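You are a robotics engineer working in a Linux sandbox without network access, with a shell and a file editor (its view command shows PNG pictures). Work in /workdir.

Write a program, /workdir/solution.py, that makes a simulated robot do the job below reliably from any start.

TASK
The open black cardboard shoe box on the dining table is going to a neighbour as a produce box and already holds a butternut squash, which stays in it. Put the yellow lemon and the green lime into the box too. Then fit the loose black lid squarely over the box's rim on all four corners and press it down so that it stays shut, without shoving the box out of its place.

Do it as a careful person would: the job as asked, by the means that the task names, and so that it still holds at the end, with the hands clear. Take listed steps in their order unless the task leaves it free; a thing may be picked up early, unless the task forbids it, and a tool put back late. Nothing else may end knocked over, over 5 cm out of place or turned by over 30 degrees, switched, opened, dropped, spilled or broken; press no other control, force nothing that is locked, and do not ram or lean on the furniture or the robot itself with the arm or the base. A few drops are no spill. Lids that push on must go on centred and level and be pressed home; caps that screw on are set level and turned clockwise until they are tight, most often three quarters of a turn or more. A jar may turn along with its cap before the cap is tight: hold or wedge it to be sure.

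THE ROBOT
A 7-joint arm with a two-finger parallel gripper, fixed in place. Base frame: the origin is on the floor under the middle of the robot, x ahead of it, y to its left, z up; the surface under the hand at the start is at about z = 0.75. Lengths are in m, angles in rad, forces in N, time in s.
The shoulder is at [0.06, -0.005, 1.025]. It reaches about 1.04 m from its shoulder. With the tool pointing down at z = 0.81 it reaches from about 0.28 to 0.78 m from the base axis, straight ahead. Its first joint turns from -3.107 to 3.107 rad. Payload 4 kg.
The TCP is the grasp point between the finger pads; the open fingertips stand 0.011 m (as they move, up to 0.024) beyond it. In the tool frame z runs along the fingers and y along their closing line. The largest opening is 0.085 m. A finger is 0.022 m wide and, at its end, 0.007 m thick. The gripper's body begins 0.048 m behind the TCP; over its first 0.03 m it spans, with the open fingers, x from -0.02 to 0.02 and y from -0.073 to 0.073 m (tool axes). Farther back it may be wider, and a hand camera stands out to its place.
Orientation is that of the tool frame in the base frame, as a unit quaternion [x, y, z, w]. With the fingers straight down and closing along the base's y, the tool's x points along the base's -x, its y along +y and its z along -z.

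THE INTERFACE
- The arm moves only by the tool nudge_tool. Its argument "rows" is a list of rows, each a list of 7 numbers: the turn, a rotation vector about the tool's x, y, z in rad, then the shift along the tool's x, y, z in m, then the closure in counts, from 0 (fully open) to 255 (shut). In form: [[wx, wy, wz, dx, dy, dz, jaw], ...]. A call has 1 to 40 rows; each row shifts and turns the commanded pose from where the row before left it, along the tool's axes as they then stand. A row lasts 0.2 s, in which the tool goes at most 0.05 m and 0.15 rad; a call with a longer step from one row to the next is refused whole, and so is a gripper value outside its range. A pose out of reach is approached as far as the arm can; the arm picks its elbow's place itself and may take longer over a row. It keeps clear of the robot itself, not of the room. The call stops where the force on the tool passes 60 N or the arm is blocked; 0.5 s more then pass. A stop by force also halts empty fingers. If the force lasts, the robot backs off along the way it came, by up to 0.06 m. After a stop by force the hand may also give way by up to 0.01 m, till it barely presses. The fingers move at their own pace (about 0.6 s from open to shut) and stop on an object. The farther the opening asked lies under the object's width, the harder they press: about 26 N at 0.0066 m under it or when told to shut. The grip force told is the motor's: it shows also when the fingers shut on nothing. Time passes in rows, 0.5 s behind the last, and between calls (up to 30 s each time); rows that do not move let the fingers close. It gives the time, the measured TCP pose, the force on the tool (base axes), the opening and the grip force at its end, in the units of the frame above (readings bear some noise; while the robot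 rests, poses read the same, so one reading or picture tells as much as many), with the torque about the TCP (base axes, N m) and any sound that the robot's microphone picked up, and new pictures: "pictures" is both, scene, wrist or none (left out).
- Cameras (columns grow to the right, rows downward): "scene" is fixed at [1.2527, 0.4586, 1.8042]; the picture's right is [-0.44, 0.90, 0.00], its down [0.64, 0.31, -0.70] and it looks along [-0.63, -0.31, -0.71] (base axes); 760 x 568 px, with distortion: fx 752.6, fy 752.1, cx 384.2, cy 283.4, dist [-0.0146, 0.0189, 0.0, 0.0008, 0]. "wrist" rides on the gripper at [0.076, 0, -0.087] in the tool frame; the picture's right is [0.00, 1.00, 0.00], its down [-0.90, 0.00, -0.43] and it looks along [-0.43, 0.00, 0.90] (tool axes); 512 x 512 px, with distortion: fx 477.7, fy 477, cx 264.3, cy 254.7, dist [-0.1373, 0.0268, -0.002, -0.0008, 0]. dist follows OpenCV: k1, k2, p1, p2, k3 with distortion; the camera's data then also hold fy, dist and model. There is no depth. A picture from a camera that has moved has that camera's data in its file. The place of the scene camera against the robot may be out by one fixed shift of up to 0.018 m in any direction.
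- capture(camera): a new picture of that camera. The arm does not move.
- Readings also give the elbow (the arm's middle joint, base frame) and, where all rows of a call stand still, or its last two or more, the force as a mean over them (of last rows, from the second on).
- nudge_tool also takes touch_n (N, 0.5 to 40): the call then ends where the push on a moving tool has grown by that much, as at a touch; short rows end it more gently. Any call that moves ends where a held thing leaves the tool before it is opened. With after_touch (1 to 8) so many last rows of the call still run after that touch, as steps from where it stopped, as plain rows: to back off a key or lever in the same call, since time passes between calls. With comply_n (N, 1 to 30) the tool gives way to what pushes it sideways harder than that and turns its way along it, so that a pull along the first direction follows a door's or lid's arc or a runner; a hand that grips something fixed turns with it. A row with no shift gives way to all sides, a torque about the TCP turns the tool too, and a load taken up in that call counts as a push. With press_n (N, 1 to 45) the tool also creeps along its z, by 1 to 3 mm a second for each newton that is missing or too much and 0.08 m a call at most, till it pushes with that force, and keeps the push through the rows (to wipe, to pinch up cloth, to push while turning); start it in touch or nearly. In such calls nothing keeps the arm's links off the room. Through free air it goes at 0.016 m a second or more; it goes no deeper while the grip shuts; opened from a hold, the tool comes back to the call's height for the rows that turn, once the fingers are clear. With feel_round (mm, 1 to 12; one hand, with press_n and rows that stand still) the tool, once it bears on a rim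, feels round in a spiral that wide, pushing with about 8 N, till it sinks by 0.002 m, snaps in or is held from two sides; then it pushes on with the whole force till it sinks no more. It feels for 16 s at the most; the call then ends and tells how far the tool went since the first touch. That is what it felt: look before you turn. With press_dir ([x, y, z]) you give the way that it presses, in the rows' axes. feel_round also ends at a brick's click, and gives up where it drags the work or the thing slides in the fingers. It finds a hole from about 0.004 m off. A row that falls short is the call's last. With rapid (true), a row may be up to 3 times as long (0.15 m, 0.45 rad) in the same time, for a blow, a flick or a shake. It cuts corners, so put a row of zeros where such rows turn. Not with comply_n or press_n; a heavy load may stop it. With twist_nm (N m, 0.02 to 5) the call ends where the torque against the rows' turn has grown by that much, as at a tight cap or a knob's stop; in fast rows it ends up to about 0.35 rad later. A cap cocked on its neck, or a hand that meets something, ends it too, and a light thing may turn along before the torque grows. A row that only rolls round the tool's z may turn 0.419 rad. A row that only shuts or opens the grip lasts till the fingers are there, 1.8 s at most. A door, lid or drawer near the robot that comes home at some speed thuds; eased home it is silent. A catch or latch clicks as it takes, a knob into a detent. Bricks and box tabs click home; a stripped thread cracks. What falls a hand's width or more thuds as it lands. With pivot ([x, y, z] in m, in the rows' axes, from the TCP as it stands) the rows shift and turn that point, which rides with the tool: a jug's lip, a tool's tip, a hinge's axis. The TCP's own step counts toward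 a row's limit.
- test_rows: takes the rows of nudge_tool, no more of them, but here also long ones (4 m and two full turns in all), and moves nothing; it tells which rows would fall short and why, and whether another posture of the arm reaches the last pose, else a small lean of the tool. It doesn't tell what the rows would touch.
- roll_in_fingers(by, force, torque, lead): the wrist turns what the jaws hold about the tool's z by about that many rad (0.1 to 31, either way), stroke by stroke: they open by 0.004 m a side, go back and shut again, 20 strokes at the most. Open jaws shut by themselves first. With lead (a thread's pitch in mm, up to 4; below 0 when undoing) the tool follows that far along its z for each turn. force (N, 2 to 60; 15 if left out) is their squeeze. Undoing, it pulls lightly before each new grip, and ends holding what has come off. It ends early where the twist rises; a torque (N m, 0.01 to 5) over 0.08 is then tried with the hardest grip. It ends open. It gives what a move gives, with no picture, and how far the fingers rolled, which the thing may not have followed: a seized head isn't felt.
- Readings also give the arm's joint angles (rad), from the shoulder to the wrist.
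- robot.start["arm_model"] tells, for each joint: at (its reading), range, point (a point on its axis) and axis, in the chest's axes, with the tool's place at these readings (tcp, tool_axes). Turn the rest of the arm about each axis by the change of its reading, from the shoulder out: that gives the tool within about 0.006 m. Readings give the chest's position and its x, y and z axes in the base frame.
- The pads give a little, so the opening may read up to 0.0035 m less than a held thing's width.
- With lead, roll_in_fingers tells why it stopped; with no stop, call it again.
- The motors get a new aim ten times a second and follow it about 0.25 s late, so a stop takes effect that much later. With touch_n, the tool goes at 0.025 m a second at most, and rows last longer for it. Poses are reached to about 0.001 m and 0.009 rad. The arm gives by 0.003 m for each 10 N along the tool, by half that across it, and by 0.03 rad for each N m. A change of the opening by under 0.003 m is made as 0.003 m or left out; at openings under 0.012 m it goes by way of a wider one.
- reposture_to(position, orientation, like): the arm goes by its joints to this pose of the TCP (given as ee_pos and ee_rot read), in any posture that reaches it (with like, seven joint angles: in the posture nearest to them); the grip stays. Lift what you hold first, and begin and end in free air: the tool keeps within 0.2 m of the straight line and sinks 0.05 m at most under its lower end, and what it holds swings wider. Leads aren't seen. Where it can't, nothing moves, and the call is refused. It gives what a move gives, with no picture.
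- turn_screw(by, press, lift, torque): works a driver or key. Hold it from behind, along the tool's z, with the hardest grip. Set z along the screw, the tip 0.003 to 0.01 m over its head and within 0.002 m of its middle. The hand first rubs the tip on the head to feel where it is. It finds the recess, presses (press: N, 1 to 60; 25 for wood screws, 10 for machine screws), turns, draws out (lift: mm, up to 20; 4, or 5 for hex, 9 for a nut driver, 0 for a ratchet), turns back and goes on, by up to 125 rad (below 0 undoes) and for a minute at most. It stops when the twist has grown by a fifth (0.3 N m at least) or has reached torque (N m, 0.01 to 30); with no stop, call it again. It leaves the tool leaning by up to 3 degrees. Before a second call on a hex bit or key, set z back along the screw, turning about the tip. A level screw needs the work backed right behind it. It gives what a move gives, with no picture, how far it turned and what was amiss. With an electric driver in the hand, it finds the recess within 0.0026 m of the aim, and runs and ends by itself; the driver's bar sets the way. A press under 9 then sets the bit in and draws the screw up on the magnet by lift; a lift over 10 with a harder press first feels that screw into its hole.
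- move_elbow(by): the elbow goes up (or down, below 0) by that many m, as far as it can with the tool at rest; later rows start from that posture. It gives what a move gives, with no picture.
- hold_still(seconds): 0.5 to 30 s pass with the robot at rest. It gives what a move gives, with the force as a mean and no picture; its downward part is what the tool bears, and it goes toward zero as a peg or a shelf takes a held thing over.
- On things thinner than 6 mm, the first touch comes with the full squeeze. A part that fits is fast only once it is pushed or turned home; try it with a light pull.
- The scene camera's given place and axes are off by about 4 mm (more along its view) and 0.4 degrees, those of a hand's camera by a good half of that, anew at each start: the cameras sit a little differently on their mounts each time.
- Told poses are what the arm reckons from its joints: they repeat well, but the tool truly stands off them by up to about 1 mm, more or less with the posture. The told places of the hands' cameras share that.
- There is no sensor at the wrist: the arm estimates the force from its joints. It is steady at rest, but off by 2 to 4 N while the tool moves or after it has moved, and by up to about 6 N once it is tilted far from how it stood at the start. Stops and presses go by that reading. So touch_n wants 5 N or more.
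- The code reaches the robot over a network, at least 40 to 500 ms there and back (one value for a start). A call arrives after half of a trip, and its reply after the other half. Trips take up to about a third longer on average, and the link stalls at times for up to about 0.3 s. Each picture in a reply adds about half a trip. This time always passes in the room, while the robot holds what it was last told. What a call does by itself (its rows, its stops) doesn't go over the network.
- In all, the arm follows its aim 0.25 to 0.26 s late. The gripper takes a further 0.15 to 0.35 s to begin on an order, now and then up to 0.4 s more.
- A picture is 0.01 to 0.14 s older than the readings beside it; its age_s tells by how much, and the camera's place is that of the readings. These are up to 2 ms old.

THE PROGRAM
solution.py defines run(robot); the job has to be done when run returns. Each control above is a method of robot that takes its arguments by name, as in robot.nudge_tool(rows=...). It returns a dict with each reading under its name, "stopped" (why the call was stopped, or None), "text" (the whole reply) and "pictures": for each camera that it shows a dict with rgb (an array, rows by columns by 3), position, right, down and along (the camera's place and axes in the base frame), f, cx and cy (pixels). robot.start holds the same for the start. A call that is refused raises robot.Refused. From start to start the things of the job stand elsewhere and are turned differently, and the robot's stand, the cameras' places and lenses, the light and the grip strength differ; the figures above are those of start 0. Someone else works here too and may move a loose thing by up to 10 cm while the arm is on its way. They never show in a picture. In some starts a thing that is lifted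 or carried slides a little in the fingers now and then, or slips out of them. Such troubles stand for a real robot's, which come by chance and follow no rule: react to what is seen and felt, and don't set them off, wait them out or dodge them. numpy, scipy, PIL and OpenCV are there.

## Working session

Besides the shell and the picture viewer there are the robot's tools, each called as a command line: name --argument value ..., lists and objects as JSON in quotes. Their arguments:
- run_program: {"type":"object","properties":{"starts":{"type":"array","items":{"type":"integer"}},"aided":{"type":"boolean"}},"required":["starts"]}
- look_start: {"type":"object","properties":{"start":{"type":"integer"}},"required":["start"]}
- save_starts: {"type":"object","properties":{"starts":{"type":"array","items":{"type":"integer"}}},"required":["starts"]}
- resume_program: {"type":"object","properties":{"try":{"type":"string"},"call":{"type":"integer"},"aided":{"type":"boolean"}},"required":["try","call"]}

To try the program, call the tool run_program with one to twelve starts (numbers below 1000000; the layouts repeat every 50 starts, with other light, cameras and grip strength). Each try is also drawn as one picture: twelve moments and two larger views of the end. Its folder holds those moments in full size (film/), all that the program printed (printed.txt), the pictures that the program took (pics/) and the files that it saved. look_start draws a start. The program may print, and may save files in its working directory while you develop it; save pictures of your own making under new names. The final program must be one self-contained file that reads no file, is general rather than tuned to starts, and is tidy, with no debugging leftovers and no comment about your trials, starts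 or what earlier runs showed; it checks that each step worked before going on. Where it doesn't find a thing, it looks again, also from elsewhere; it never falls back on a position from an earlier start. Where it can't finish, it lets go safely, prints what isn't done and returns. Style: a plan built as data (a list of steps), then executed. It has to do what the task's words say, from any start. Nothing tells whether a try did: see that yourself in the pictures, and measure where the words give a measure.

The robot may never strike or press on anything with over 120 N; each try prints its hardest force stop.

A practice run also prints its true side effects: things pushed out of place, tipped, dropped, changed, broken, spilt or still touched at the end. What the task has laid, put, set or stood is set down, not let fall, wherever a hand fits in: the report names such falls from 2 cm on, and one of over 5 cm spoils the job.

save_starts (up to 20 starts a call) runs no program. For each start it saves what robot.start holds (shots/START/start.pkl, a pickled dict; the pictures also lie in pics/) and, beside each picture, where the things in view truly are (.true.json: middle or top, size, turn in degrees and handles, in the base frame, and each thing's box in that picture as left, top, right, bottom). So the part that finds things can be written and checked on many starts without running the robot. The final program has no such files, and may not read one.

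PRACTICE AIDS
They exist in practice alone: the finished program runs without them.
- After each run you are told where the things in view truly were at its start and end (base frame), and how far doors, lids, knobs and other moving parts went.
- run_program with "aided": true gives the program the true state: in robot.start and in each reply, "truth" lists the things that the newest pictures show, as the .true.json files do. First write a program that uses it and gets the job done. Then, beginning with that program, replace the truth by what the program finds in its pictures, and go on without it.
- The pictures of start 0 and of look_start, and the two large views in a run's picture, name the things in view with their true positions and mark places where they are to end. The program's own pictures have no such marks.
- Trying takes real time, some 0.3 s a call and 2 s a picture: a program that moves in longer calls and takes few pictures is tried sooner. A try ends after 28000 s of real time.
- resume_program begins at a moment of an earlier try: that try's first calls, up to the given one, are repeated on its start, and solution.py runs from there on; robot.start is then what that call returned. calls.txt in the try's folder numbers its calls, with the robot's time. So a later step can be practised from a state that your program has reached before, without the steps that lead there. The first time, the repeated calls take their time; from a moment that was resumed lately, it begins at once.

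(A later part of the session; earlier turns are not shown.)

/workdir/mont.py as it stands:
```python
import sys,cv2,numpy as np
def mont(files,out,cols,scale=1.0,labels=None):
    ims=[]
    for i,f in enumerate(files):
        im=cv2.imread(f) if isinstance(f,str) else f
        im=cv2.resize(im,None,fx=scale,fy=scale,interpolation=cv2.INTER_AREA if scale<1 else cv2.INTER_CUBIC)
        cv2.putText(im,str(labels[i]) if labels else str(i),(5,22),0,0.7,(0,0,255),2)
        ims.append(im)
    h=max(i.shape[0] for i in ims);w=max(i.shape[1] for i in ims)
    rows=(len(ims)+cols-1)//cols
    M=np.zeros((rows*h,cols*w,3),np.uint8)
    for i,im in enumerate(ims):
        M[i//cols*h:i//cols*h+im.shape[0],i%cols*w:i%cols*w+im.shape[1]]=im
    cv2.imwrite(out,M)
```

```bash
cd /workdir; mkdir -p dev; cat > dev/base0.py <<'E'
import numpy as np, cv2, pickle
from scipy.spatial.transform import Rotation as Rot
def unit(v):
    v=np.asarray(v,float); return v/np.linalg.norm(v)
def frame(z,y):
    z=unit(z); y=unit(np.asarray(y,float)-np.dot(y,z)*z); return np.column_stack([np.cross(y,z),y,z])
class Arm:
    def __init__(s,robot):
        s.robot=robot; s.r=robot.start; s.jaw=0
    @property
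    def p(s): return np.array(s.r['ee_pos'])
    @property
    def R(s): return Rot.from_quat(s.r['ee_rot']).as_matrix()
    def rows(s,way,step=0.04,turn=0.13):
        p,R=s.p,s.R; rows=[]
        for q,Q in way:
            q=np.asarray(q,float)
            w=Rot.from_matrix(R.T@Q).as_rotvec()
            n=max(1,int(np.ceil(max(np.linalg.norm(q-p)/step,np.linalg.norm(w)/turn))))
            d=(q-p)/n
            for i in range(n):
                rows.append([*(w/n),*(R.T@d),s.jaw]); R=R@Rot.from_rotvec(w/n).as_matrix()
            p=q
        return [[float(x) for x in r] for r in rows]
    def go(s,p,R,step=0.04,turn=0.13,**k):
        rows=s.rows([(p,R)],step,turn)
        while rows:
            part,rows=rows[:40],rows[40:]
            s.r=s.robot.nudge_tool(rows=part,**(k if not rows else {a:b for a,b in k.items() if a!='pictures'}))
            if s.r['stopped']: print('STOP',s.r['stopped']); break
        print('go',np.round(p,4),'err',np.round((s.p-p)*1000,1),np.round(Rot.from_matrix(s.R@R.T).as_rotvec(),4),'F',s.r['contact_force'],'q',s.r['joint angles'])
        return s.r
    def grip(s,jaw,**k):
        s.jaw=jaw; s.r=s.robot.nudge_tool(rows=[[0,0,0,0,0,0,jaw]],**k); print('grip',jaw,s.r['gripper_width'],s.r['grip_force']); return s.r
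E
cat dev/base0.py > solution.py; cat >> solution.py <<'E'
def run(robot):
    a=Arm(robot); log=[]
    c=robot.start['pictures']['scene']
    P=c['position']+c['along']*0.42
    print(P)
    Z=np.array([0,0,-1.])
    # tool seen side-on and face-on
    d=c['down']; 
    for y in (c['along'],c['right'],-c['along']):
        R=frame(d,y); r=a.go(P+d*0.09,R,pictures='scene'); r=a.go(P+d*0.09,R,pictures='scene'); log.append(r); print(r['text'])
        if y is c['right']:
            for j in (80,150,255):
                log.append(a.grip(j,pictures='both'))
            a.grip(0)
    pickle.dump(log,open('log.pkl','wb'))
    print(robot.test_rows(rows=[[0,0,0,0.5,0,0,0],[0,0,0,0.5,0,0,0]]))
E
python3 -c "
import pickle
for i in range(50):
    d=pickle.load(open(f'shots/{i}/start.pkl','rb')) if i<40 else None
    if d: c=d['pictures']['scene']; print(i,c['position']+0.42*c['along'],c['f'],d['pictures']['wrist']['f'],d['joint angles'])
" | head -30
```

```text
0 [0.986462 0.329576 1.506084] 752.6 477.7 [0.089, 0.284, -0.527, 1.145, 0.145, 1.747, 2.567]
1 [0.69683  0.39251  1.274538] 605.4 477.7 [0.805, 0.278, 0.002, 1.145, 0.0, 1.719, 2.339]
2 [0.893024 0.06453  1.173578] 590.9 477.7 [2.019, -0.476, 1.241, 1.604, 0.452, 1.688, 2.382]
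3 [0.60409  0.477902 1.286478] 614.0 477.7 [-0.112, 0.227, 0.515, 1.398, -0.112, 1.543, -2.525]
4 [0.860434 0.133496 1.29431 ] 640.2 477.7 [1.897, -0.602, 1.155, 1.609, 0.557, 1.768, 2.445]
5 [0.549134 0.508458 1.254762] 684.9 477.7 [-0.126, 0.302, -0.752, 1.457, 0.206, 1.464, 2.515]
6 [0.472958 0.421304 1.280282] 691.8 477.7 [0.84, 0.049, -0.037, 1.504, 0.002, 1.587, 2.265]
7 [0.681888 0.429604 1.32702 ] 577.4 477.7 [1.211, 0.089, -0.005, 1.424, 0.0, 1.628, 1.923]
8 [0.258224 0.264642 1.350742] 468.8 477.7 [-0.475, 0.237, 0.232, 1.173, -0.054, 1.737, -2.452]
9 [0.744124 0.537292 1.199174] 629.4 477.7 [1.997, -0.251, 1.37, 1.466, 0.25, 1.719, 2.546]
10 [ 0.874936 -0.157608  1.18083 ] 578.0 477.7 [-0.34, 0.23, 0.356, 1.248, -0.08, 1.676, -2.464]
11 [0.829096 0.208318 1.29247 ] 598.3 477.7 [-0.12, 0.007, 0.124, 1.48, -0.002, 1.655, -2.897]
12 [ 0.838192 -0.100172  1.259326] 528.5 477.7 [2.07, -0.623, 1.337, 1.414, 0.628, 1.833, 2.543]
13 [0.654198 0.838664 1.347152] 752.6 477.7 [0.044, 0.284, -0.588, 1.36, 0.157, 1.543, 2.525]
14 [ 0.612464 -0.238288  1.154996] 591.1 477.7 [0.387, 0.028, -0.18, 1.515, 0.005, 1.599, 2.574]
15 [0.645348 0.419316 1.294416] 674.0 477.7 [0.443, 0.237, -0.209, 1.365, 0.049, 1.545, 2.491]
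16 [0.867322 0.24676  1.227524] 669.5 477.7 [-0.422, 0.452, 0.407, 1.187, -0.175, 1.536, -2.347]
17 [0.950406 0.063946 1.222936] 551.7 477.7 [0.963, 0.059, -0.005, 1.47, 0.0, 1.613, 2.173]
18 [0.88333  0.104572 1.261816] 583.3 477.7 [1.061, 0.073, -0.007, 1.562, 0.002, 1.508, 2.073]
19 [0.96013  0.114786 1.222592] 556.3 477.7 [-0.031, 0.283, -0.674, 1.4, 0.176, 1.518, 2.51]
20 [0.835916 0.168802 1.29463 ] 650.0 477.7 [2.103, -0.291, 1.365, 1.415, 0.293, 1.777, 2.454]
21 [0.521932 0.482086 1.253966] 658.1 477.7 [1.065, 0.07, 0.056, 1.356, -0.005, 1.717, 2.135]
22 [ 0.631274 -0.051566  1.310724] 524.4 477.7 [1.19, 0.087, 0.005, 1.581, 0.0, 1.471, 1.955]
23 [ 0.84371  -0.041276  1.270396] 581.0 477.7 [1.988, -0.15, 1.426, 1.463, 0.15, 1.698, 2.597]
24 [0.342886 0.33835  1.280974] 562.1 477.7 [0.072, 0.178, 0.609, 1.368, -0.103, 1.625, -2.618]
25 [0.786896 0.093954 1.22996 ] 603.5 477.7 [0.826, 0.161, -0.01, 1.463, 0.002, 1.518, 2.304]
26 [0.765144 0.163872 1.307392] 554.5 477.7 [0.864, 0.597, 1.665, 1.518, -0.599, 1.667, -2.386]
27 [0.736908 0.477144 1.221428] 600.9 477.7 [0.822, 0.253, 0.009, 1.18, -0.002, 1.71, 2.328]
28 [0.659932 0.44446  1.221114] 608.6 477.7 [0.974, 0.059, 0.077, 1.351, -0.005, 1.731, 2.243]
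29 [ 0.626798 -0.115776  1.320504] 558.4 477.7 [-0.216, 0.01, 0.12, 1.487, 0.0, 1.648, -2.808]
```

run_program --starts '[6]'

```text
start 6: the program ran to its end; ended at 27 s after 11 calls; force stops 0; side effects: none; picture: runs/004_start6/film.png
truly, at the start (base frame, m): lemon middle [0.81, -0.103, 0.778], turned -115.0 degrees; shoe box middle [0.55, 0.06, 0.808], turned -90.0 degrees; lime middle [0.751, 0.077, 0.773], turned 90.0 degrees; box lid middle [0.45, 0.39, 0.768], turned 180.0 degrees
truly, at the end (base frame, m): lemon middle [0.81, -0.103, 0.778], turned -115.0 degrees; shoe box middle [0.55, 0.06, 0.808], turned -90.0 degrees; lime middle [0.751, 0.077, 0.773], turned 90.0 degrees
05, 1.2361]
out of reach, approached as far as the arm can: row 1 (row 1: joint 7 at its end (1 is at the shoulder); short by 0.013 m and 0.122 rad)
joints allow a turn about the tool's z of: [6.109, 0.0]
chest position: [-0.0, -0.0002, 1.0249]
chest axes: [[1.0, 0.0, 0.0], [0.0, 1.0, 0.0], [0.0, 0.0, 1.0]]
go [0.4763 0.4908 1.2232] err [-77.9 -88.2 -31.9] [-0.3698 -0.5056  0.0031] F [1.2, -2.3, -0.5] q [0.157, 1.047, -2.321, 1.578, 1.599, 1.869, 3.06]
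go [0.4763 0.4908 1.2232] err [-70.3 -79.3 -30.5] [-0.3349 -0.4537 -0.004 ] F [1.0, -1.9, 0.7] q [0.136, 1.051, -2.304, 1.539, 1.574, 1.806, 3.061]
time_s: 12.0
ee_pos: [0.406, 0.4115, 1.1927]
ee_rot: [0.715, -0.609, -0.035, -0.341]
contact_force: [1.0, -1.9, 0.7]
torque: [0.1, 0.01, -0.07]
gripper_width: 0.0851
grip_force: 0.1
joint angles: [0.136, 1.051, -2.304, 1.539, 1.574, 1.806, 3.061]
elbow: [0.4221, 0.0329, 1.2381]
out of reach, approached as far as the arm can: row 1 (row 1: joint 7 at its end (1 is at the shoulder); short by 0.013 m and 0.052 rad)
joints allow a turn about the tool's z of: [6.109, 0.0]
chest position: [-0.0, -0.0002, 1.0249]
chest axes: [[1.0, 0.0, 0.0], [0.0, 1.0, 0.0], [0.0, 0.0, 1.0]]
grip 80 0.0579 0.0
grip 150 0.0352 0.0
grip 255 0.0 31.6
grip 0 0.0848 0.0
go [0.4763 0.4908 1.2232] err [0.6 0.2 0.2] [-0.0008  0.0034 -0.0019] F [-0.9, -3.3, 2.6] q [0.129, 1.168, -2.272, 1.129, 1.384, 1.47, 1.607]
go [0.4763 0.4908 1.2232] err [-0.9 -0.3  0.7] [-0.0009 -0.0001  0.0009] F [-0.6, -3.6, 2.4] q [0.129, 1.168, -2.272, 1.134, 1.384, 1.47, 1.606]
time_s: 26.2
ee_pos: [0.4754, 0.4905, 1.2239]
ee_rot: [0.021, 0.904, 0.427, 0.01]
contact_force: [-0.6, -3.6, 2.4]
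torque: [0.11, -0.1, -0.29]
gripper_width: 0.0848
grip_force: 0.2
joint angles: [0.129, 1.168, -2.272, 1.134, 1.384, 1.47, 1.606]
elbow: [0.4439, 0.0338, 1.194]
joints allow a turn about the tool's z of: [5.585, -1.396]
chest position: [-0.0, -0.0002, 1.0249]
chest axes: [[1.0, 0.0, 0.0], [0.0, 1.0, 0.0], [0.0, 0.0, 1.0]]
{'stopped': None, 'text': 'would fall short: row 2 (row 2: joint 4 at its end (1 is at the shoulder); short by 0.045 m and 0.0 rad; no clear posture reaches the last pose from here; it does with the tool turned by [0.017, 0.332, 0.401] rad about the base axes)', 'would fall short': 'row 2 (row 2: joint 4 at its end (1 is at the shoulder); short by 0.045 m and 0.0 rad; no clear posture reaches the last pose from here; it does with the tool turned by [0.017, 0.332, 0.401] rad about the base axes)', 'pictures': {}}
```

```bash
cd /workdir; ls runs/004_start6 runs/004_start6/*/; cat runs/004_start6/calls.txt | cut -c1-200; head -30 runs/004_start6/printed.txt
```

```text
runs/004_start6:
calls.txt
film
film.png
log.pkl
pics
printed.txt
solution.py

runs/004_start6/film/:
00_0s.png
01_8s.png
02_9s.png
03_11s.png
04_12s.png
05_14s.png
06_14s.png
07_16s.png
08_18s.png
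09_25s.png
10_26s.png
11_27s.png

runs/004_start6/pics/:
000_scene.json
000_scene.png
000_wrist.json
000_wrist.png
001_scene.json
001_scene.png
002_scene.json
002_scene.png
003_scene.json
003_scene.png
004_scene.json
004_scene.png
005_scene.json
005_scene.png
005_wrist.json
005_wrist.png
006_scene.json
006_scene.png
006_wrist.json
006_wrist.png
007_scene.json
007_scene.png
007_wrist.json
007_wrist.png
009_scene.json
009_scene.png
010_scene.json
010_scene.png
1 7.8 s nudge_tool
2 9.2 s nudge_tool
3 10.6 s nudge_tool
4 12.0 s nudge_tool
5 13.8 s nudge_tool
6 15.8 s nudge_tool
7 18.1 s nudge_tool
8 20.6 s nudge_tool
9 24.8 s nudge_tool
10 26.2 s nudge_tool
11 26.9 s test_rows
[0.472958 0.421304 1.280282]
go [0.4763 0.4908 1.2232] err [-80.2 -92.  -33.1] [ 0.0139  0.5263 -1.1074] F [1.2, -4.1, 2.7] q [0.182, 1.058, -2.342, 1.595, 1.628, 1.92, 3.06]
go [0.4763 0.4908 1.2232] err [-80.2 -92.2 -33. ] [ 0.0148  0.5268 -1.1083] F [1.2, -3.9, 2.6] q [0.182, 1.058, -2.34, 1.595, 1.628, 1.92, 3.06]
time_s: 9.2
ee_pos: [0.3961, 0.3986, 1.1902]
ee_rot: [0.727, -0.593, 0.007, -0.345]
contact_force: [1.2, -3.9, 2.6]
torque: [0.3, 0.27, 0.12]
gripper_width: 0.0851
grip_force: 0.1
joint angles: [0.182, 1.058, -2.34, 1.595, 1.628, 1.92, 3.06]
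elbow: [0.4209, 0.05, 1.2361]
out of reach, approached as far as the arm can: row 1 (row 1: joint 7 at its end (1 is at the shoulder); short by 0.013 m and 0.122 rad)
joints allow a turn about the tool's z of: [6.109, 0.0]
chest position: [-0.0, -0.0002, 1.0249]
chest axes: [[1.0, 0.0, 0.0], [0.0, 1.0, 0.0], [0.0, 0.0, 1.0]]
go [0.4763 0.4908 1.2232] err [-77.9 -88.2 -31.9] [-0.3698 -0.5056  0.0031] F [1.2, -2.3, -0.5] q [0.157, 1.047, -2.321, 1.578, 1.599, 1.869, 3.06]
go [0.4763 0.4908 1.2232] err [-70.3 -79.3 -30.5] [-0.3349 -0.4537 -0.004 ] F [1.0, -1.9, 0.7] q [0.136, 1.051, -2.304, 1.539, 1.574, 1.806, 3.061]
time_s: 12.0
ee_pos: [0.406, 0.4115, 1.1927]
ee_rot: [0.715, -0.609, -0.035, -0.341]
contact_force: [1.0, -1.9, 0.7]
torque: [0.1, 0.01, -0.07]
gripper_width: 0.0851
grip_force: 0.1
joint angles: [0.136, 1.051, -2.304, 1.539, 1.574, 1.806, 3.061]
elbow: [0.4221, 0.0329, 1.2381]
out of reach, approached as far as the arm can: row 1 (row 1: joint 7 at its end (1 is at the shoulder); short by 0.013 m and 0.052 rad)
joints allow a turn about the tool's z of: [6.109, 0.0]
chest position: [-0.0, -0.0002, 1.0249]
```

View /workdir/runs/004_start6/film.png

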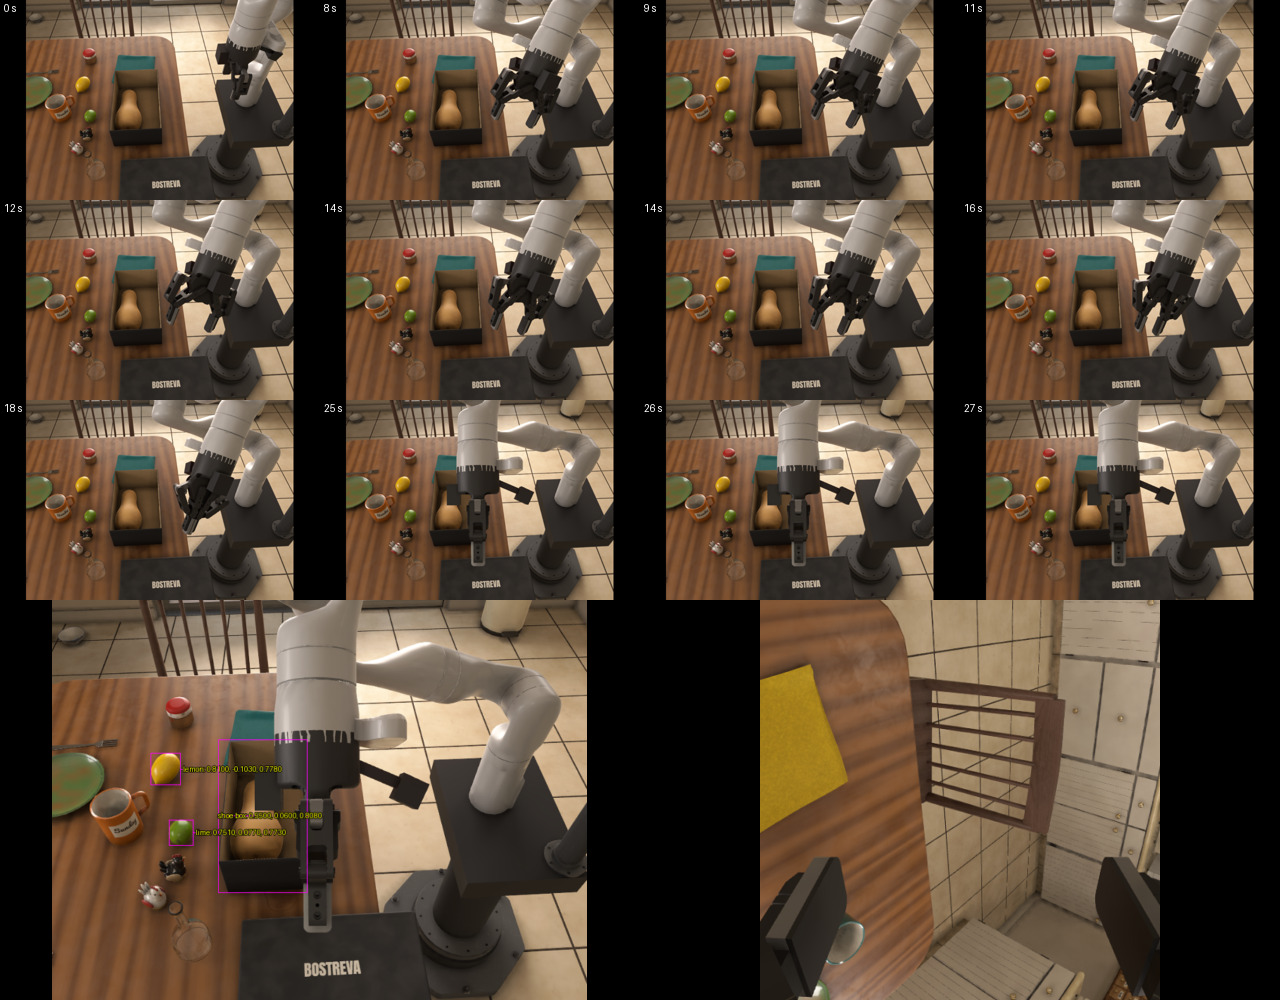

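```bash
cd /workdir; cat > dev/util.py <<'E'
import numpy as np, cv2, pickle, json
from scipy.spatial.transform import Rotation as Rot
def proj(c,P):
    P=np.atleast_2d(P)-c['position']; X=np.column_stack([P@c['right'],P@c['down'],P@c['along']])
    x,y=X[:,0]/X[:,2],X[:,1]/X[:,2]; k1,k2,p1,p2,k3=c['dist']; r=x*x+y*y; g=1+k1*r+k2*r*r+k3*r**3
    return np.column_stack([c['f']*(x*g+2*p1*x*y+p2*(r+2*x*x))+c['cx'],c['fy']*(y*g+p1*(r+2*y*y)+2*p2*x*y)+c['cy']])
E
python3 -c "
import sys; sys.path.insert(0,'dev')
from util import *
L=pickle.load(open('runs/004_start6/log.pkl','rb'))
r=L[-1]; c=r['pictures']['scene']; R=Rot.from_quat(r['ee_rot']).as_matrix(); p=np.array(r['ee_pos'])
im=cv2.resize((255*(c['rgb'][...,::-1]/255.)**0.6).astype(np.uint8),None,fx=2,fy=2,interpolation=cv2.INTER_CUBIC)
for x in np.arange(-0.08,0.121,0.02):
    uv=(proj(c,[p+R@[x,0,z] for z in (-0.24,0.02)])*2).astype(int); cv2.line(im,tuple(uv[0]),tuple(uv[1]),(0,255,0),1); cv2.putText(im,'%.0f'%(x*1000),tuple(uv[1]+[-10,15]),0,0.45,(0,255,255),1)
for z in np.arange(-0.24,0.021,0.02):
    uv=(proj(c,[p+R@[x,0,z] for x in (-0.08,0.12)])*2).astype(int); cv2.line(im,tuple(uv[0]),tuple(uv[1]),(0,255,0),1); cv2.putText(im,'%.0f'%(z*1000),tuple(uv[1]),0,0.45,(0,255,255),1)
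cv2.imwrite('v/a.png',im[0:1050,400:1300])
"
```

```text
(no output)
```

View /workdir/v/a.png

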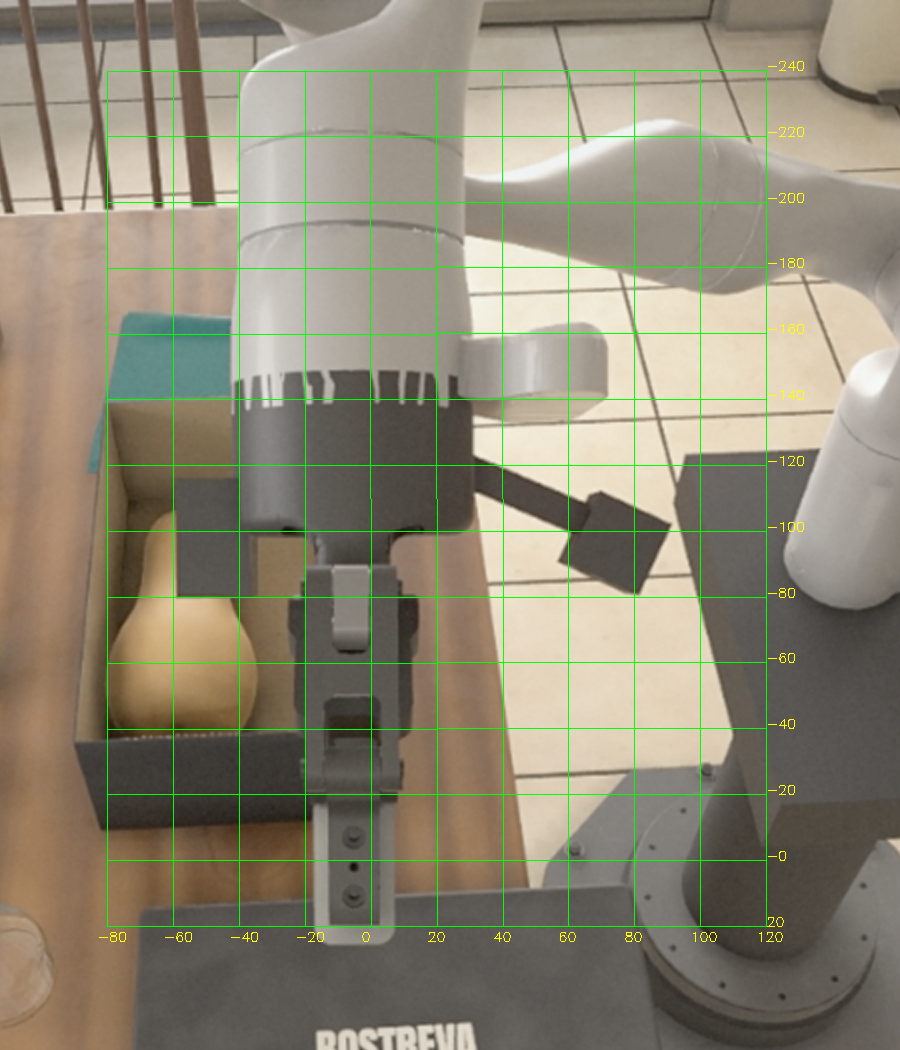

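```bash
cd /workdir; cat >> dev/util.py <<'E'
def rays(c,uv):
    uv=np.atleast_2d(uv).astype(float)
    K=np.array([[c['f'],0,c['cx']],[0,c['fy'],c['cy']],[0,0,1]])
    xy=cv2.undistortPointsIter(uv[:,None,:],K,np.array(c['dist'],float),None,None,(3,30,1e-8))[:,0]
    return xy[:,:1]*c['right']+xy[:,1:]*c['down']+c['along']
def onplane(c,uv,z):
    d=rays(c,uv); return c['position']+d*((z-c['position'][2])/d[:,2])[:,None]
def ortho(c,z,x0,x1,y0,y1,res):
    X,Y=np.meshgrid(np.arange(x0,x1,res),np.arange(y0,y1,res),indexing='ij')
    uv=proj(c,np.column_stack([X.ravel(),Y.ravel(),np.full(X.size,z)])).astype(np.float32).reshape(*X.shape,2)
    return cv2.remap(np.ascontiguousarray(c['rgb'][...,::-1]),uv[...,0],uv[...,1],cv2.INTER_LINEAR)
def start(i): return pickle.load(open(f'/workdir/shots/{i}/start.pkl','rb'))
def truth(i):
    t={}
    for c in ('scene','wrist'):
        for x in json.load(open(f'/workdir/shots/{i}/pics/000_{c}.true.json'))['things']: t.setdefault(x['name'],x)
    return t
E
python3 -c "
import sys; sys.path.insert(0,'dev')
from util import *
from mont import *
ims=[]
for i in (34,28,8,24):
    c=start(i)['pictures']['scene']
    im=ortho(c,0.745,-0.25,1.1,-0.5,0.8,0.002)
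    im=(255*(im/255.)**0.7).astype(np.uint8)
    for x in np.arange(-0.2,1.1,0.1): cv2.line(im,(0,int((x+0.25)/0.002)),(650,int((x+0.25)/0.002)),(0,255,0),1); cv2.putText(im,'%.1f'%x,(0,int((x+0.25)/0.002)),0,0.4,(0,255,255))
    for y in np.arange(-0.4,0.8,0.1): cv2.line(im,(int((y+0.5)/0.002),0),(int((y+0.5)/0.002),675),(0,255,0),1); cv2.putText(im,'%.1f'%y,(int((y+0.5)/0.002),670),0,0.4,(0,255,255))
    ims.append(im)
mont(ims,'v/a.png',2,1,[34,28,8,24])
for i in range(40,50): print(i,{k:v['centre'] for k,v in truth(i).items()})
"
```

```text
40 {'lemon': [0.693, -0.1, 0.778], 'shoe box': [0.5, 0.06, 0.808], 'lime': [0.841, 0.163, 0.773], 'butternut squash': [0.535, 0.059, 0.804], 'napkin': [0.52, -0.221, 0.752]}
41 {'lemon': [0.828, -0.042, 0.778], 'shoe box': [0.55, 0.11, 0.808], 'lime': [0.9, 0.208, 0.773]}
42 {'lemon': [0.763, -0.168, 0.778], 'shoe box': [0.55, 0.06, 0.808], 'lime': [0.875, 0.168, 0.773], 'box lid': [0.45, 0.39, 0.768]}
43 {'lemon': [0.891, -0.042, 0.778], 'shoe box': [0.6, 0.16, 0.808], 'lime': [0.754, 0.089, 0.773]}
44 {'lemon': [0.834, -0.133, 0.778], 'shoe box': [0.55, 0.11, 0.808], 'lime': [0.726, 0.041, 0.773], 'box lid': [0.45, 0.44, 0.768], 'butternut squash': [0.585, 0.108, 0.804]}
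45 {'lemon': [0.73, -0.177, 0.778], 'shoe box': [0.55, 0.06, 0.808], 'lime': [0.707, -0.022, 0.773], 'napkin': [0.57, -0.221, 0.752]}
46 {'lemon': [0.796, -0.17, 0.778], 'shoe box': [0.5, 0.06, 0.808], 'lime': [0.697, 0.001, 0.773], 'napkin': [0.52, -0.221, 0.752]}
47 {'lemon': [0.81, -0.067, 0.778], 'shoe box': [0.55, 0.16, 0.808], 'lime': [0.733, 0.031, 0.773], 'butternut squash': [0.585, 0.158, 0.804], 'napkin': [0.57, -0.121, 0.752]}
48 {'lemon': [0.734, -0.144, 0.778], 'shoe box': [0.55, 0.11, 0.808], 'lime': [0.828, -0.051, 0.773], 'butternut squash': [0.585, 0.108, 0.804], 'box lid': [0.45, 0.44, 0.768], 'bud vase': [0.7, 0.37, 0.825], 'hen shaker': [0.75, 0.22, 0.784]}
49 {'lemon': [0.673, -0.071, 0.778], 'shoe box': [0.45, 0.11, 0.808], 'lime': [0.778, 0.247, 0.773], 'butternut squash': [0.485, 0.108, 0.804], 'napkin': [0.47, -0.171, 0.752]}
```

View /workdir/v/a.png

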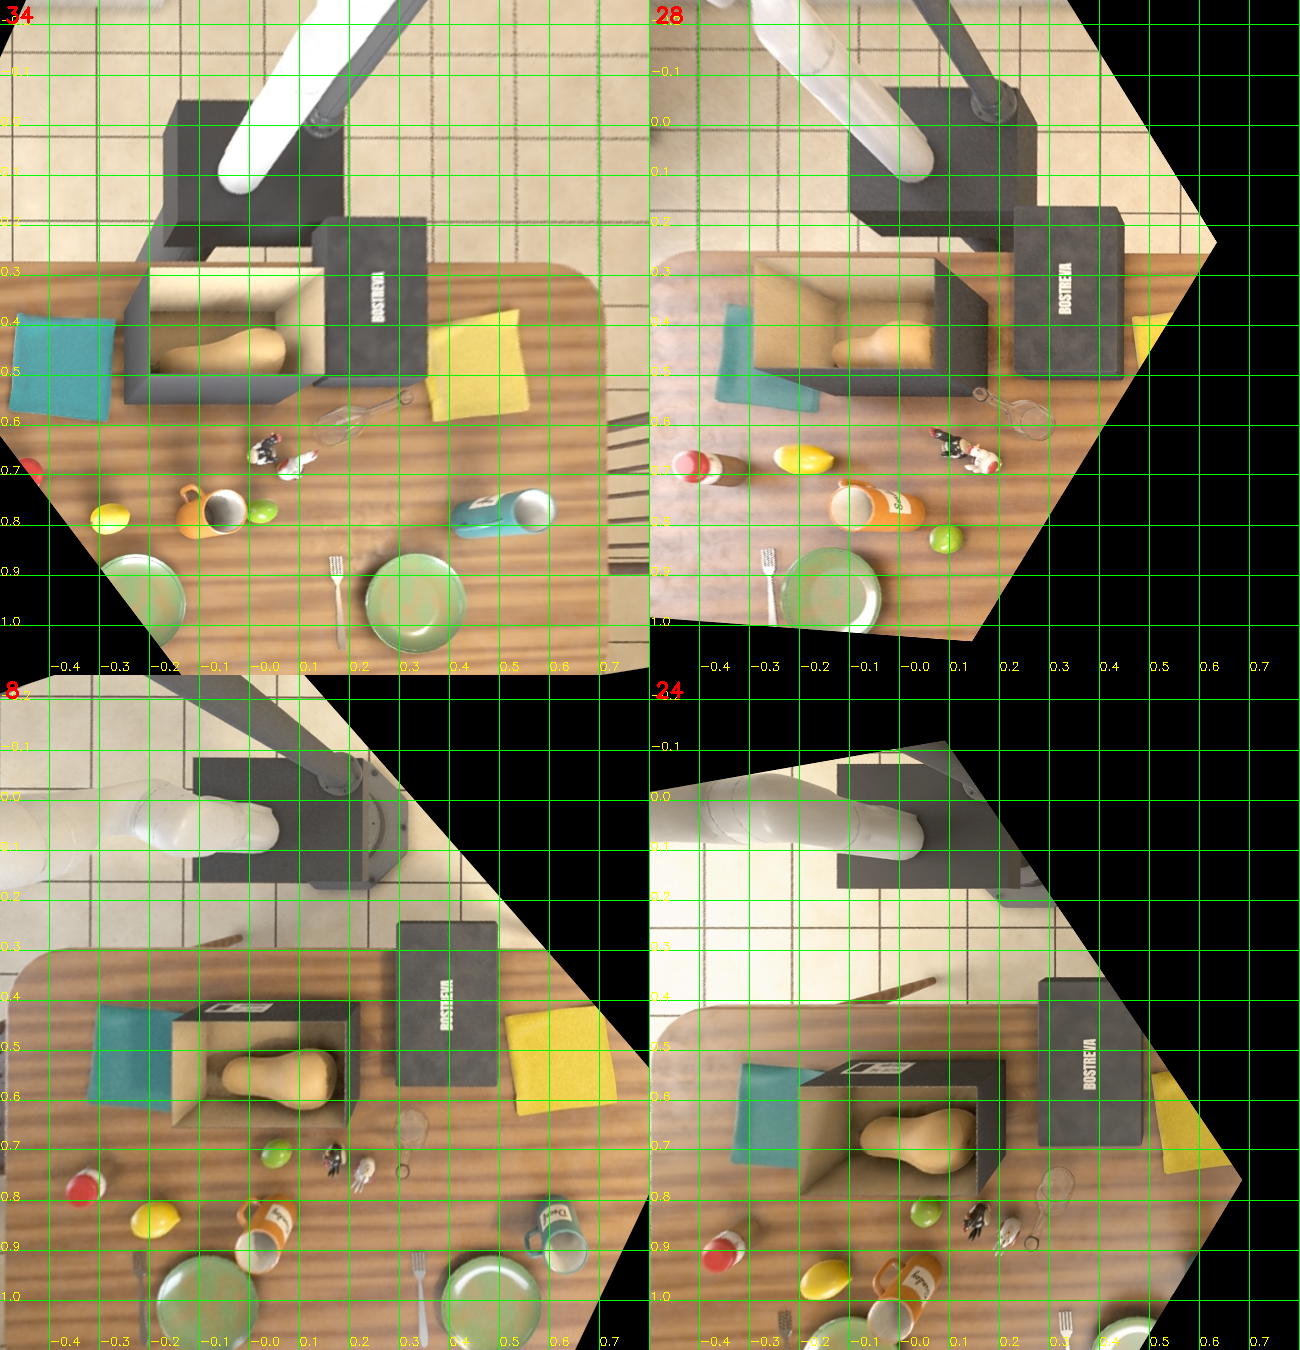

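```bash
cd /workdir; cat > dev/kin0.py <<'E'
class Kinematics:
    """Forward and inverse kinematics of the arm, for batches of postures."""
    def __init__(self, start):
        model = start['arm_model']
        chest, axes = np.array(start['chest position']), np.array(start['chest axes']).T
        self.at = np.array(model['at'])
        self.low, self.high = np.array(model['range']).T
        self.point = np.array(model['point']) @ axes.T + chest
        self.axis = np.array([unit(axes @ a) for a in model['axis']])
        self.tcp = axes @ model['tcp'] + chest
        self.tool = Rot.from_matrix(axes @ np.array(model['tool_axes']).T).as_matrix()
    def forward(self, q):
        q = np.atleast_2d(q)
        R, t = np.tile(np.eye(3), (len(q), 1, 1)), np.zeros((len(q), 3))
        points, axes = [], []
        for i in range(7):
            points.append(R @ self.point[i] + t)
            axes.append(R @ self.axis[i])
            R = R @ Rot.from_rotvec(np.outer(q[:, i] - self.at[i], self.axis[i])).as_matrix()
            t = points[-1] - R @ self.point[i]
        return R @ self.tcp + t, R @ self.tool, np.stack(points, 1), np.stack(axes, 1)
    def inverse(self, p, R, seeds, rounds=40, margin=0.06):
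        q = np.array(np.atleast_2d(seeds), float)
        for _ in range(rounds):
            tcp, tool, points, axes = self.forward(q)
            miss = np.hstack([p - tcp, 0.3 * Rot.from_matrix(R @ tool.transpose(0, 2, 1)).as_rotvec()])
            if np.abs(miss).max() < 1e-4: break
            J = np.concatenate([np.cross(axes, tcp[:, None] - points), 0.3 * axes], 2)
            step = (J @ np.linalg.solve(J.transpose(0, 2, 1) @ J + 4e-4 * np.eye(6), miss[..., None]))[..., 0]
            step *= np.minimum(1, 0.5 / (np.abs(step).max(1, keepdims=True) + 1e-9))
            q = np.clip(q + step, self.low + margin, self.high - margin)
        return q, np.linalg.norm(miss, axis=1) < 1e-3
    def spheres(self,q):
        tcp,tool,pts,_=self.forward(q)
        chain=[(pts[:,1],pts[:,3],0.05,8),(pts[:,3],pts[:,5],0.048,6),(pts[:,5],tcp-0.12*tool[:,:,2],0.042,5)]
        C=np.concatenate([a[:,None]+np.linspace(0,1,n)[None,:,None]*(b-a)[:,None] for a,b,r,n in chain],1)
        return C,np.concatenate([[r]*n for a,b,r,n in chain])
def stand_gap(C):
    d=np.abs(C-[0.05,0.047,0.71])-[0.128,0.175,0.032]
    plat=np.linalg.norm(np.maximum(d,0),axis=-1)+np.minimum(d.max(-1),0)
    pole=np.linalg.norm(C[...,:2]-[-0.035,0.18],axis=-1)-0.027
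    return np.minimum(plat,pole)
E
cat > dev/t1.py <<'E'
import sys; sys.path.insert(0,'dev')
from util import *
exec(open('dev/base0.py').read()); exec(open('dev/kin0.py').read())
K=Kinematics(start(6))
L=pickle.load(open('runs/004_start6/log.pkl','rb'))
for r in L[::2]:
    p,R,_,_=K.forward(r['joint angles']); print(p-r['ee_pos'],Rot.from_matrix(R[0]@Rot.from_quat(r['ee_rot']).as_matrix().T).as_rotvec())
rng=np.random.default_rng(0)
seeds=rng.uniform(K.low,K.high,(150,7))
for bx,by in [(0.45,-0.09),(0.45,0.01),(0.45,0.11),(0.5,0.06),(0.55,0.06),(0.6,0.06),(0.6,0.16)]:
  for u,psi in [(0,0),(0,15),(0,30),(0.03,15),(0.03,30),(0.06,30),(0.06,45),(0.1,45)]:
    p=np.array([bx-0.26,by+0.33+u,0.768]); z=[np.cos(np.radians(psi)),-np.sin(np.radians(psi)),0]
    out=[]
    for s in (1,-1):
        R=frame(z,[0,0,s])
        q,ok=K.inverse(p-0.06*R[:,2],R,seeds); q=q[ok]
        if not len(q): out.append('none'); continue
        C,r=K.spheres(q); g=(stand_gap(C)-r).min(1)
        tab=np.where(C[...,0]+r>bx-0.19,C[...,2]-r-0.87,1).min(1)
        sc=np.minimum(np.minimum(g,tab),0.08)+0.03*np.minimum(np.minimum(q-K.low,K.high-q).min(1),0.6); i=sc.argmax()
        out.append('%.3f %s'%(g[i],np.round(q[i],1)))
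    print(bx,by,u,psi,out)
E
time python3 dev/t1.py
```

```text
[[ 4.93656045e-04 -5.24538721e-05 -7.49621328e-04]] [-2.75953434e-03  8.25683477e-04 -5.13912418e-05]
[[ 0.00027395 -0.00057734 -0.0001635 ]] [-0.00015346  0.00130691  0.00151208]
[[ 0.00027395 -0.00057734 -0.0001635 ]] [-0.00015346  0.00130691  0.00151208]
0.45 -0.09 0 0 ['-0.010 [-0.3 -1.6 -2.5  1.9  0.2  1.  -1. ]', '-0.010 [-0.3 -1.6 -2.4  1.9  0.2  1.   2.2]']
0.45 -0.09 0 15 ['0.028 [-0.5 -1.6 -2.4  1.7  0.2  1.2 -0.9]', '0.028 [-0.5 -1.7 -2.3  1.7  0.1  1.2  2.3]']
0.45 -0.09 0 30 ['0.053 [-0.4 -2.1 -1.6  1.5 -0.6  1.7 -0.1]', '0.053 [-0.4 -2.1 -1.6  1.5  2.6 -1.7 -0.1]']
0.45 -0.09 0.03 15 ['0.056 [-0.4 -1.7 -2.2  1.6 -0.   1.3 -0.6]', '0.044 [-0.5 -1.7 -2.3  1.6  0.1  1.3  2.4]']
0.45 -0.09 0.03 30 ['0.042 [-0.5 -2.1 -1.5  1.4 -0.6  1.7 -0.1]', '0.042 [-0.5 -2.1 -1.5  1.4  2.6 -1.7 -0.1]']
0.45 -0.09 0.06 30 ['0.029 [-0.6 -2.1 -1.5  1.3 -0.6  1.8 -0.1]', '0.028 [-0.6 -2.1 -1.5  1.3  2.6 -1.8 -0.1]']
0.45 -0.09 0.06 45 ['-0.020 [-0.9 -1.9 -1.7  1.1  2.8 -1.9  2.8]', '-0.022 [-0.9 -1.9 -1.9  1.1  2.9 -1.9 -0.4]']
0.45 -0.09 0.1 45 ['-0.040 [-1.  -1.9 -1.9  0.9 -0.2  2.  -0.5]', '-0.040 [-1.  -1.9 -1.9  0.9  2.9 -2.  -0.4]']
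0.45 0.01 0 0 ['0.079 [-0.3 -1.9 -2.   1.7 -0.2  1.1 -0.4]', '0.079 [-0.2 -2.  -1.9  1.7  2.8 -1.1 -0.3]']
0.45 0.01 0 15 ['0.055 [-0.4 -2.1 -1.6  1.4 -0.5  1.5 -0.1]', '0.054 [-0.4 -2.1 -1.7  1.4  2.7 -1.5 -0.2]']
0.45 0.01 0 30 ['0.008 [-0.7 -2.  -1.7  1.1  2.8 -1.7  2.9]', '0.006 [-0.7 -2.1 -1.4  1.1  2.5 -1.8 -0.1]']
0.45 0.01 0.03 15 ['0.042 [-0.5 -2.1 -1.6  1.3 -0.5  1.5 -0.1]', '0.041 [-0.5 -2.  -1.7  1.3  2.7 -1.5 -0.2]']
0.45 0.01 0.03 30 ['-0.005 [-0.8 -1.9 -1.7  1.   2.8 -1.8  2.8]', '-0.005 [-0.8 -1.9 -1.7  1.   2.8 -1.8 -0.3]']
0.45 0.01 0.06 30 ['-0.022 [-0.9 -1.9 -1.7  0.9  2.8 -1.9  2.8]', '-0.024 [-0.9 -1.9 -1.9  0.9  3.  -1.8 -0.4]']
0.45 0.01 0.06 45 ['none', 'none']
0.45 0.01 0.1 45 ['none', 'none']
0.45 0.11 0 0 ['0.054 [-0.4 -2.1 -1.6  1.4 -0.4  1.3 -0.2]', '0.055 [-0.4 -2.1 -1.5  1.4  2.6 -1.3 -0.1]']
0.45 0.11 0 15 ['0.010 [-0.7 -2.  -1.5  1.  -0.5  1.6 -0.2]', '0.009 [-0.7 -2.  -1.7  1.   2.8 -1.6 -0.3]']
0.45 0.11 0 30 ['-0.045 [-1.1 -1.8 -2.1  0.6  0.1  2.  -0.5]', '-0.045 [-1.  -1.9 -1.8  0.6  3.  -2.  -0.4]']
0.45 0.11 0.03 15 ['-0.009 [-0.8 -1.9 -1.8  0.9 -0.1  1.6 -0.4]', '-0.006 [-0.8 -2.  -1.6  0.9  2.9 -1.7 -0.3]']
0.45 0.11 0.03 30 ['none', 'none']
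0.45 0.11 0.06 30 ['none', 'none']
0.45 0.11 0.06 45 ['none', 'none']
0.45 0.11 0.1 45 ['none', 'none']
0.5 0.06 0 0 ['0.067 [-0.4 -2.1 -1.7  1.6 -0.5  1.1 -0.1]', '0.066 [-0.4 -2.1 -1.7  1.6  2.6 -1.1 -0.1]']
0.5 0.06 0 15 ['0.026 [-0.6 -2.1 -1.6  1.3 -0.5  1.4 -0.1]', '0.026 [-0.6 -2.1 -1.5  1.3  2.6 -1.4 -0.1]']
0.5 0.06 0 30 ['-0.014 [ 1.8  1.6 -0.1  1.  -2.2 -2.   2. ]', '-0.014 [ 1.8  1.6 -0.1  1.   0.9  2.   2. ]']
0.5 0.06 0.03 15 ['0.012 [-0.7 -2.  -1.6  1.2 -0.4  1.5 -0.2]', '0.013 [-0.7 -2.  -1.6  1.2  2.7 -1.5 -0.2]']
0.5 0.06 0.03 30 ['-0.023 [ 1.8  1.6  0.1  0.8 -2.3 -2.   2.1]', '-0.028 [1.9 1.6 0.2 0.8 0.8 2.  2.2]']
0.5 0.06 0.06 30 ['-0.035 [ 1.9  1.7  0.4  0.6 -2.5 -2.   2.4]', '-0.034 [1.9 1.7 0.4 0.6 0.7 2.  2.4]']
0.5 0.06 0.06 45 ['none', 'none']
0.5 0.06 0.1 45 ['none', 'none']
0.55 0.06 0 0 ['0.055 [-0.4 -2.1 -1.7  1.7 -0.5  1.  -0.1]', '0.055 [-0.4 -2.1 -1.7  1.7  2.6 -1.  -0.1]']
0.55 0.06 0 15 ['0.017 [ 1.6  1.5 -0.4  1.4 -1.8 -2.   1.7]', '0.017 [ 1.6  1.5 -0.4  1.4 -1.8 -2.  -1.5]']
0.55 0.06 0 30 ['0.009 [ 1.7  1.6 -0.2  1.1 -2.1 -2.   2. ]', '0.009 [ 1.7  1.6 -0.2  1.1 -2.1 -2.  -1.2]']
0.55 0.06 0.03 15 ['0.014 [ 1.6  1.5 -0.3  1.3 -1.8 -2.   1.8]', '0.014 [ 1.6  1.5 -0.3  1.3 -1.8 -2.  -1.3]']
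0.55 0.06 0.03 30 ['0.001 [ 1.7  1.6 -0.1  0.9  1.1  2.  -1. ]', '0.001 [ 1.7  1.6 -0.1  0.9 -2.1 -2.  -1. ]']
0.55 0.06 0.06 30 ['-0.007 [ 1.7  1.7  0.1  0.7 -2.2 -2.   2.3]', '-0.007 [1.7 1.7 0.1 0.7 1.  2.  2.3]']
0.55 0.06 0.06 45 ['none', 'none']
0.55 0.06 0.1 45 ['none', 'none']
0.6 0.06 0 0 ['0.041 [-0.5 -2.1 -1.8  1.7 -0.5  0.8 -0.1]', '0.039 [ 1.5  1.5 -0.4  1.7 -1.6 -2.  -1.7]']
0.6 0.06 0 15 ['0.039 [ 1.5  1.5 -0.4  1.4 -1.7 -2.   1.7]', '0.039 [ 1.5  1.5 -0.4  1.4 -1.7 -2.  -1.4]']
0.6 0.06 0 30 ['0.031 [ 1.5  1.6 -0.2  1.1 -1.9 -2.   1.9]', '0.031 [ 1.5  1.6 -0.2  1.1  1.2  2.   1.9]']
0.6 0.06 0.03 15 ['0.036 [ 1.5  1.5 -0.4  1.3 -1.7 -2.   1.8]', '0.035 [ 1.5  1.5 -0.4  1.3 -1.7 -2.  -1.3]']
0.6 0.06 0.03 30 ['0.024 [ 1.6  1.6 -0.2  0.9 -1.9 -2.   2.1]', '0.023 [ 1.6  1.6 -0.2  0.9 -1.9 -2.  -1.1]']
0.6 0.06 0.06 30 ['0.016 [ 1.6  1.6 -0.1  0.7  1.2  2.  -0.9]', '0.015 [ 1.6  1.6 -0.   0.7 -2.  -2.  -0.9]']
0.6 0.06 0.06 45 ['none', 'none']
0.6 0.06 0.1 45 ['none', 'none']
0.6 0.16 0 0 ['0.039 [ 1.5  1.5 -0.4  1.4  1.7  2.  -1.3]', '0.039 [ 1.5  1.5 -0.4  1.4 -1.4 -2.  -1.3]']
0.6 0.16 0 15 ['0.028 [ 1.5  1.6 -0.3  1.  -1.6 -2.   2.1]', '0.028 [ 1.5  1.6 -0.3  1.  -1.6 -2.  -1.1]']
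0.6 0.16 0 30 ['0.000 [ 1.7  1.8  0.4  0.4  0.8  2.  -0.6]', '0.001 [1.7 1.8 0.4 0.4 0.8 2.  2.5]']
0.6 0.16 0.03 15 ['0.024 [ 1.6  1.6 -0.3  0.8  1.6  2.  -0.9]', '0.024 [ 1.6  1.6 -0.3  0.8 -1.6 -2.  -0.9]']
0.6 0.16 0.03 30 ['none', 'none']
0.6 0.16 0.06 30 ['none', 'none']
0.6 0.16 0.06 45 ['none', 'none']
0.6 0.16 0.1 45 ['none', 'none']
real	0m3.870s
user	0m3.757s
sys	0m0.102s
```

```bash
cd /workdir; python3 -c "
import sys; sys.path.insert(0,'dev')
from util import *
from mont import *
ims=[]
for i in (4,5,13,14,8,34):
    c=start(i)['pictures']['scene']
    im=(255*(c['rgb'][...,::-1]/255.)**0.6).astype(np.uint8).copy()
    def L(a,b,col):
        uv=proj(c,np.linspace(a,b,10)); cv2.polylines(im,[uv.astype(np.int32)],False,col,1)
    x0,x1,y0,y1=-0.08,0.17,-0.12,0.22
    for z in (0.74,0.68):
        P=[(x0,y0,z),(x1,y0,z),(x1,y1,z),(x0,y1,z)]
        for k in range(4): L(P[k],P[(k+1)%4],(0,255,0))
    t=np.linspace(0,6.3,20)
    for z in np.arange(0.75,1.5,0.1):
        uv=proj(c,np.column_stack([-0.03+0.025*np.cos(t),0.17+0.025*np.sin(t),0*t+z])); cv2.polylines(im,[uv.astype(np.int32)],False,(0,0,255),1)
    ims.append(im)
mont(ims,'v/a.png',3,0.85,[4,5,13,14,8,34])
"
```

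```text
(no output)
```

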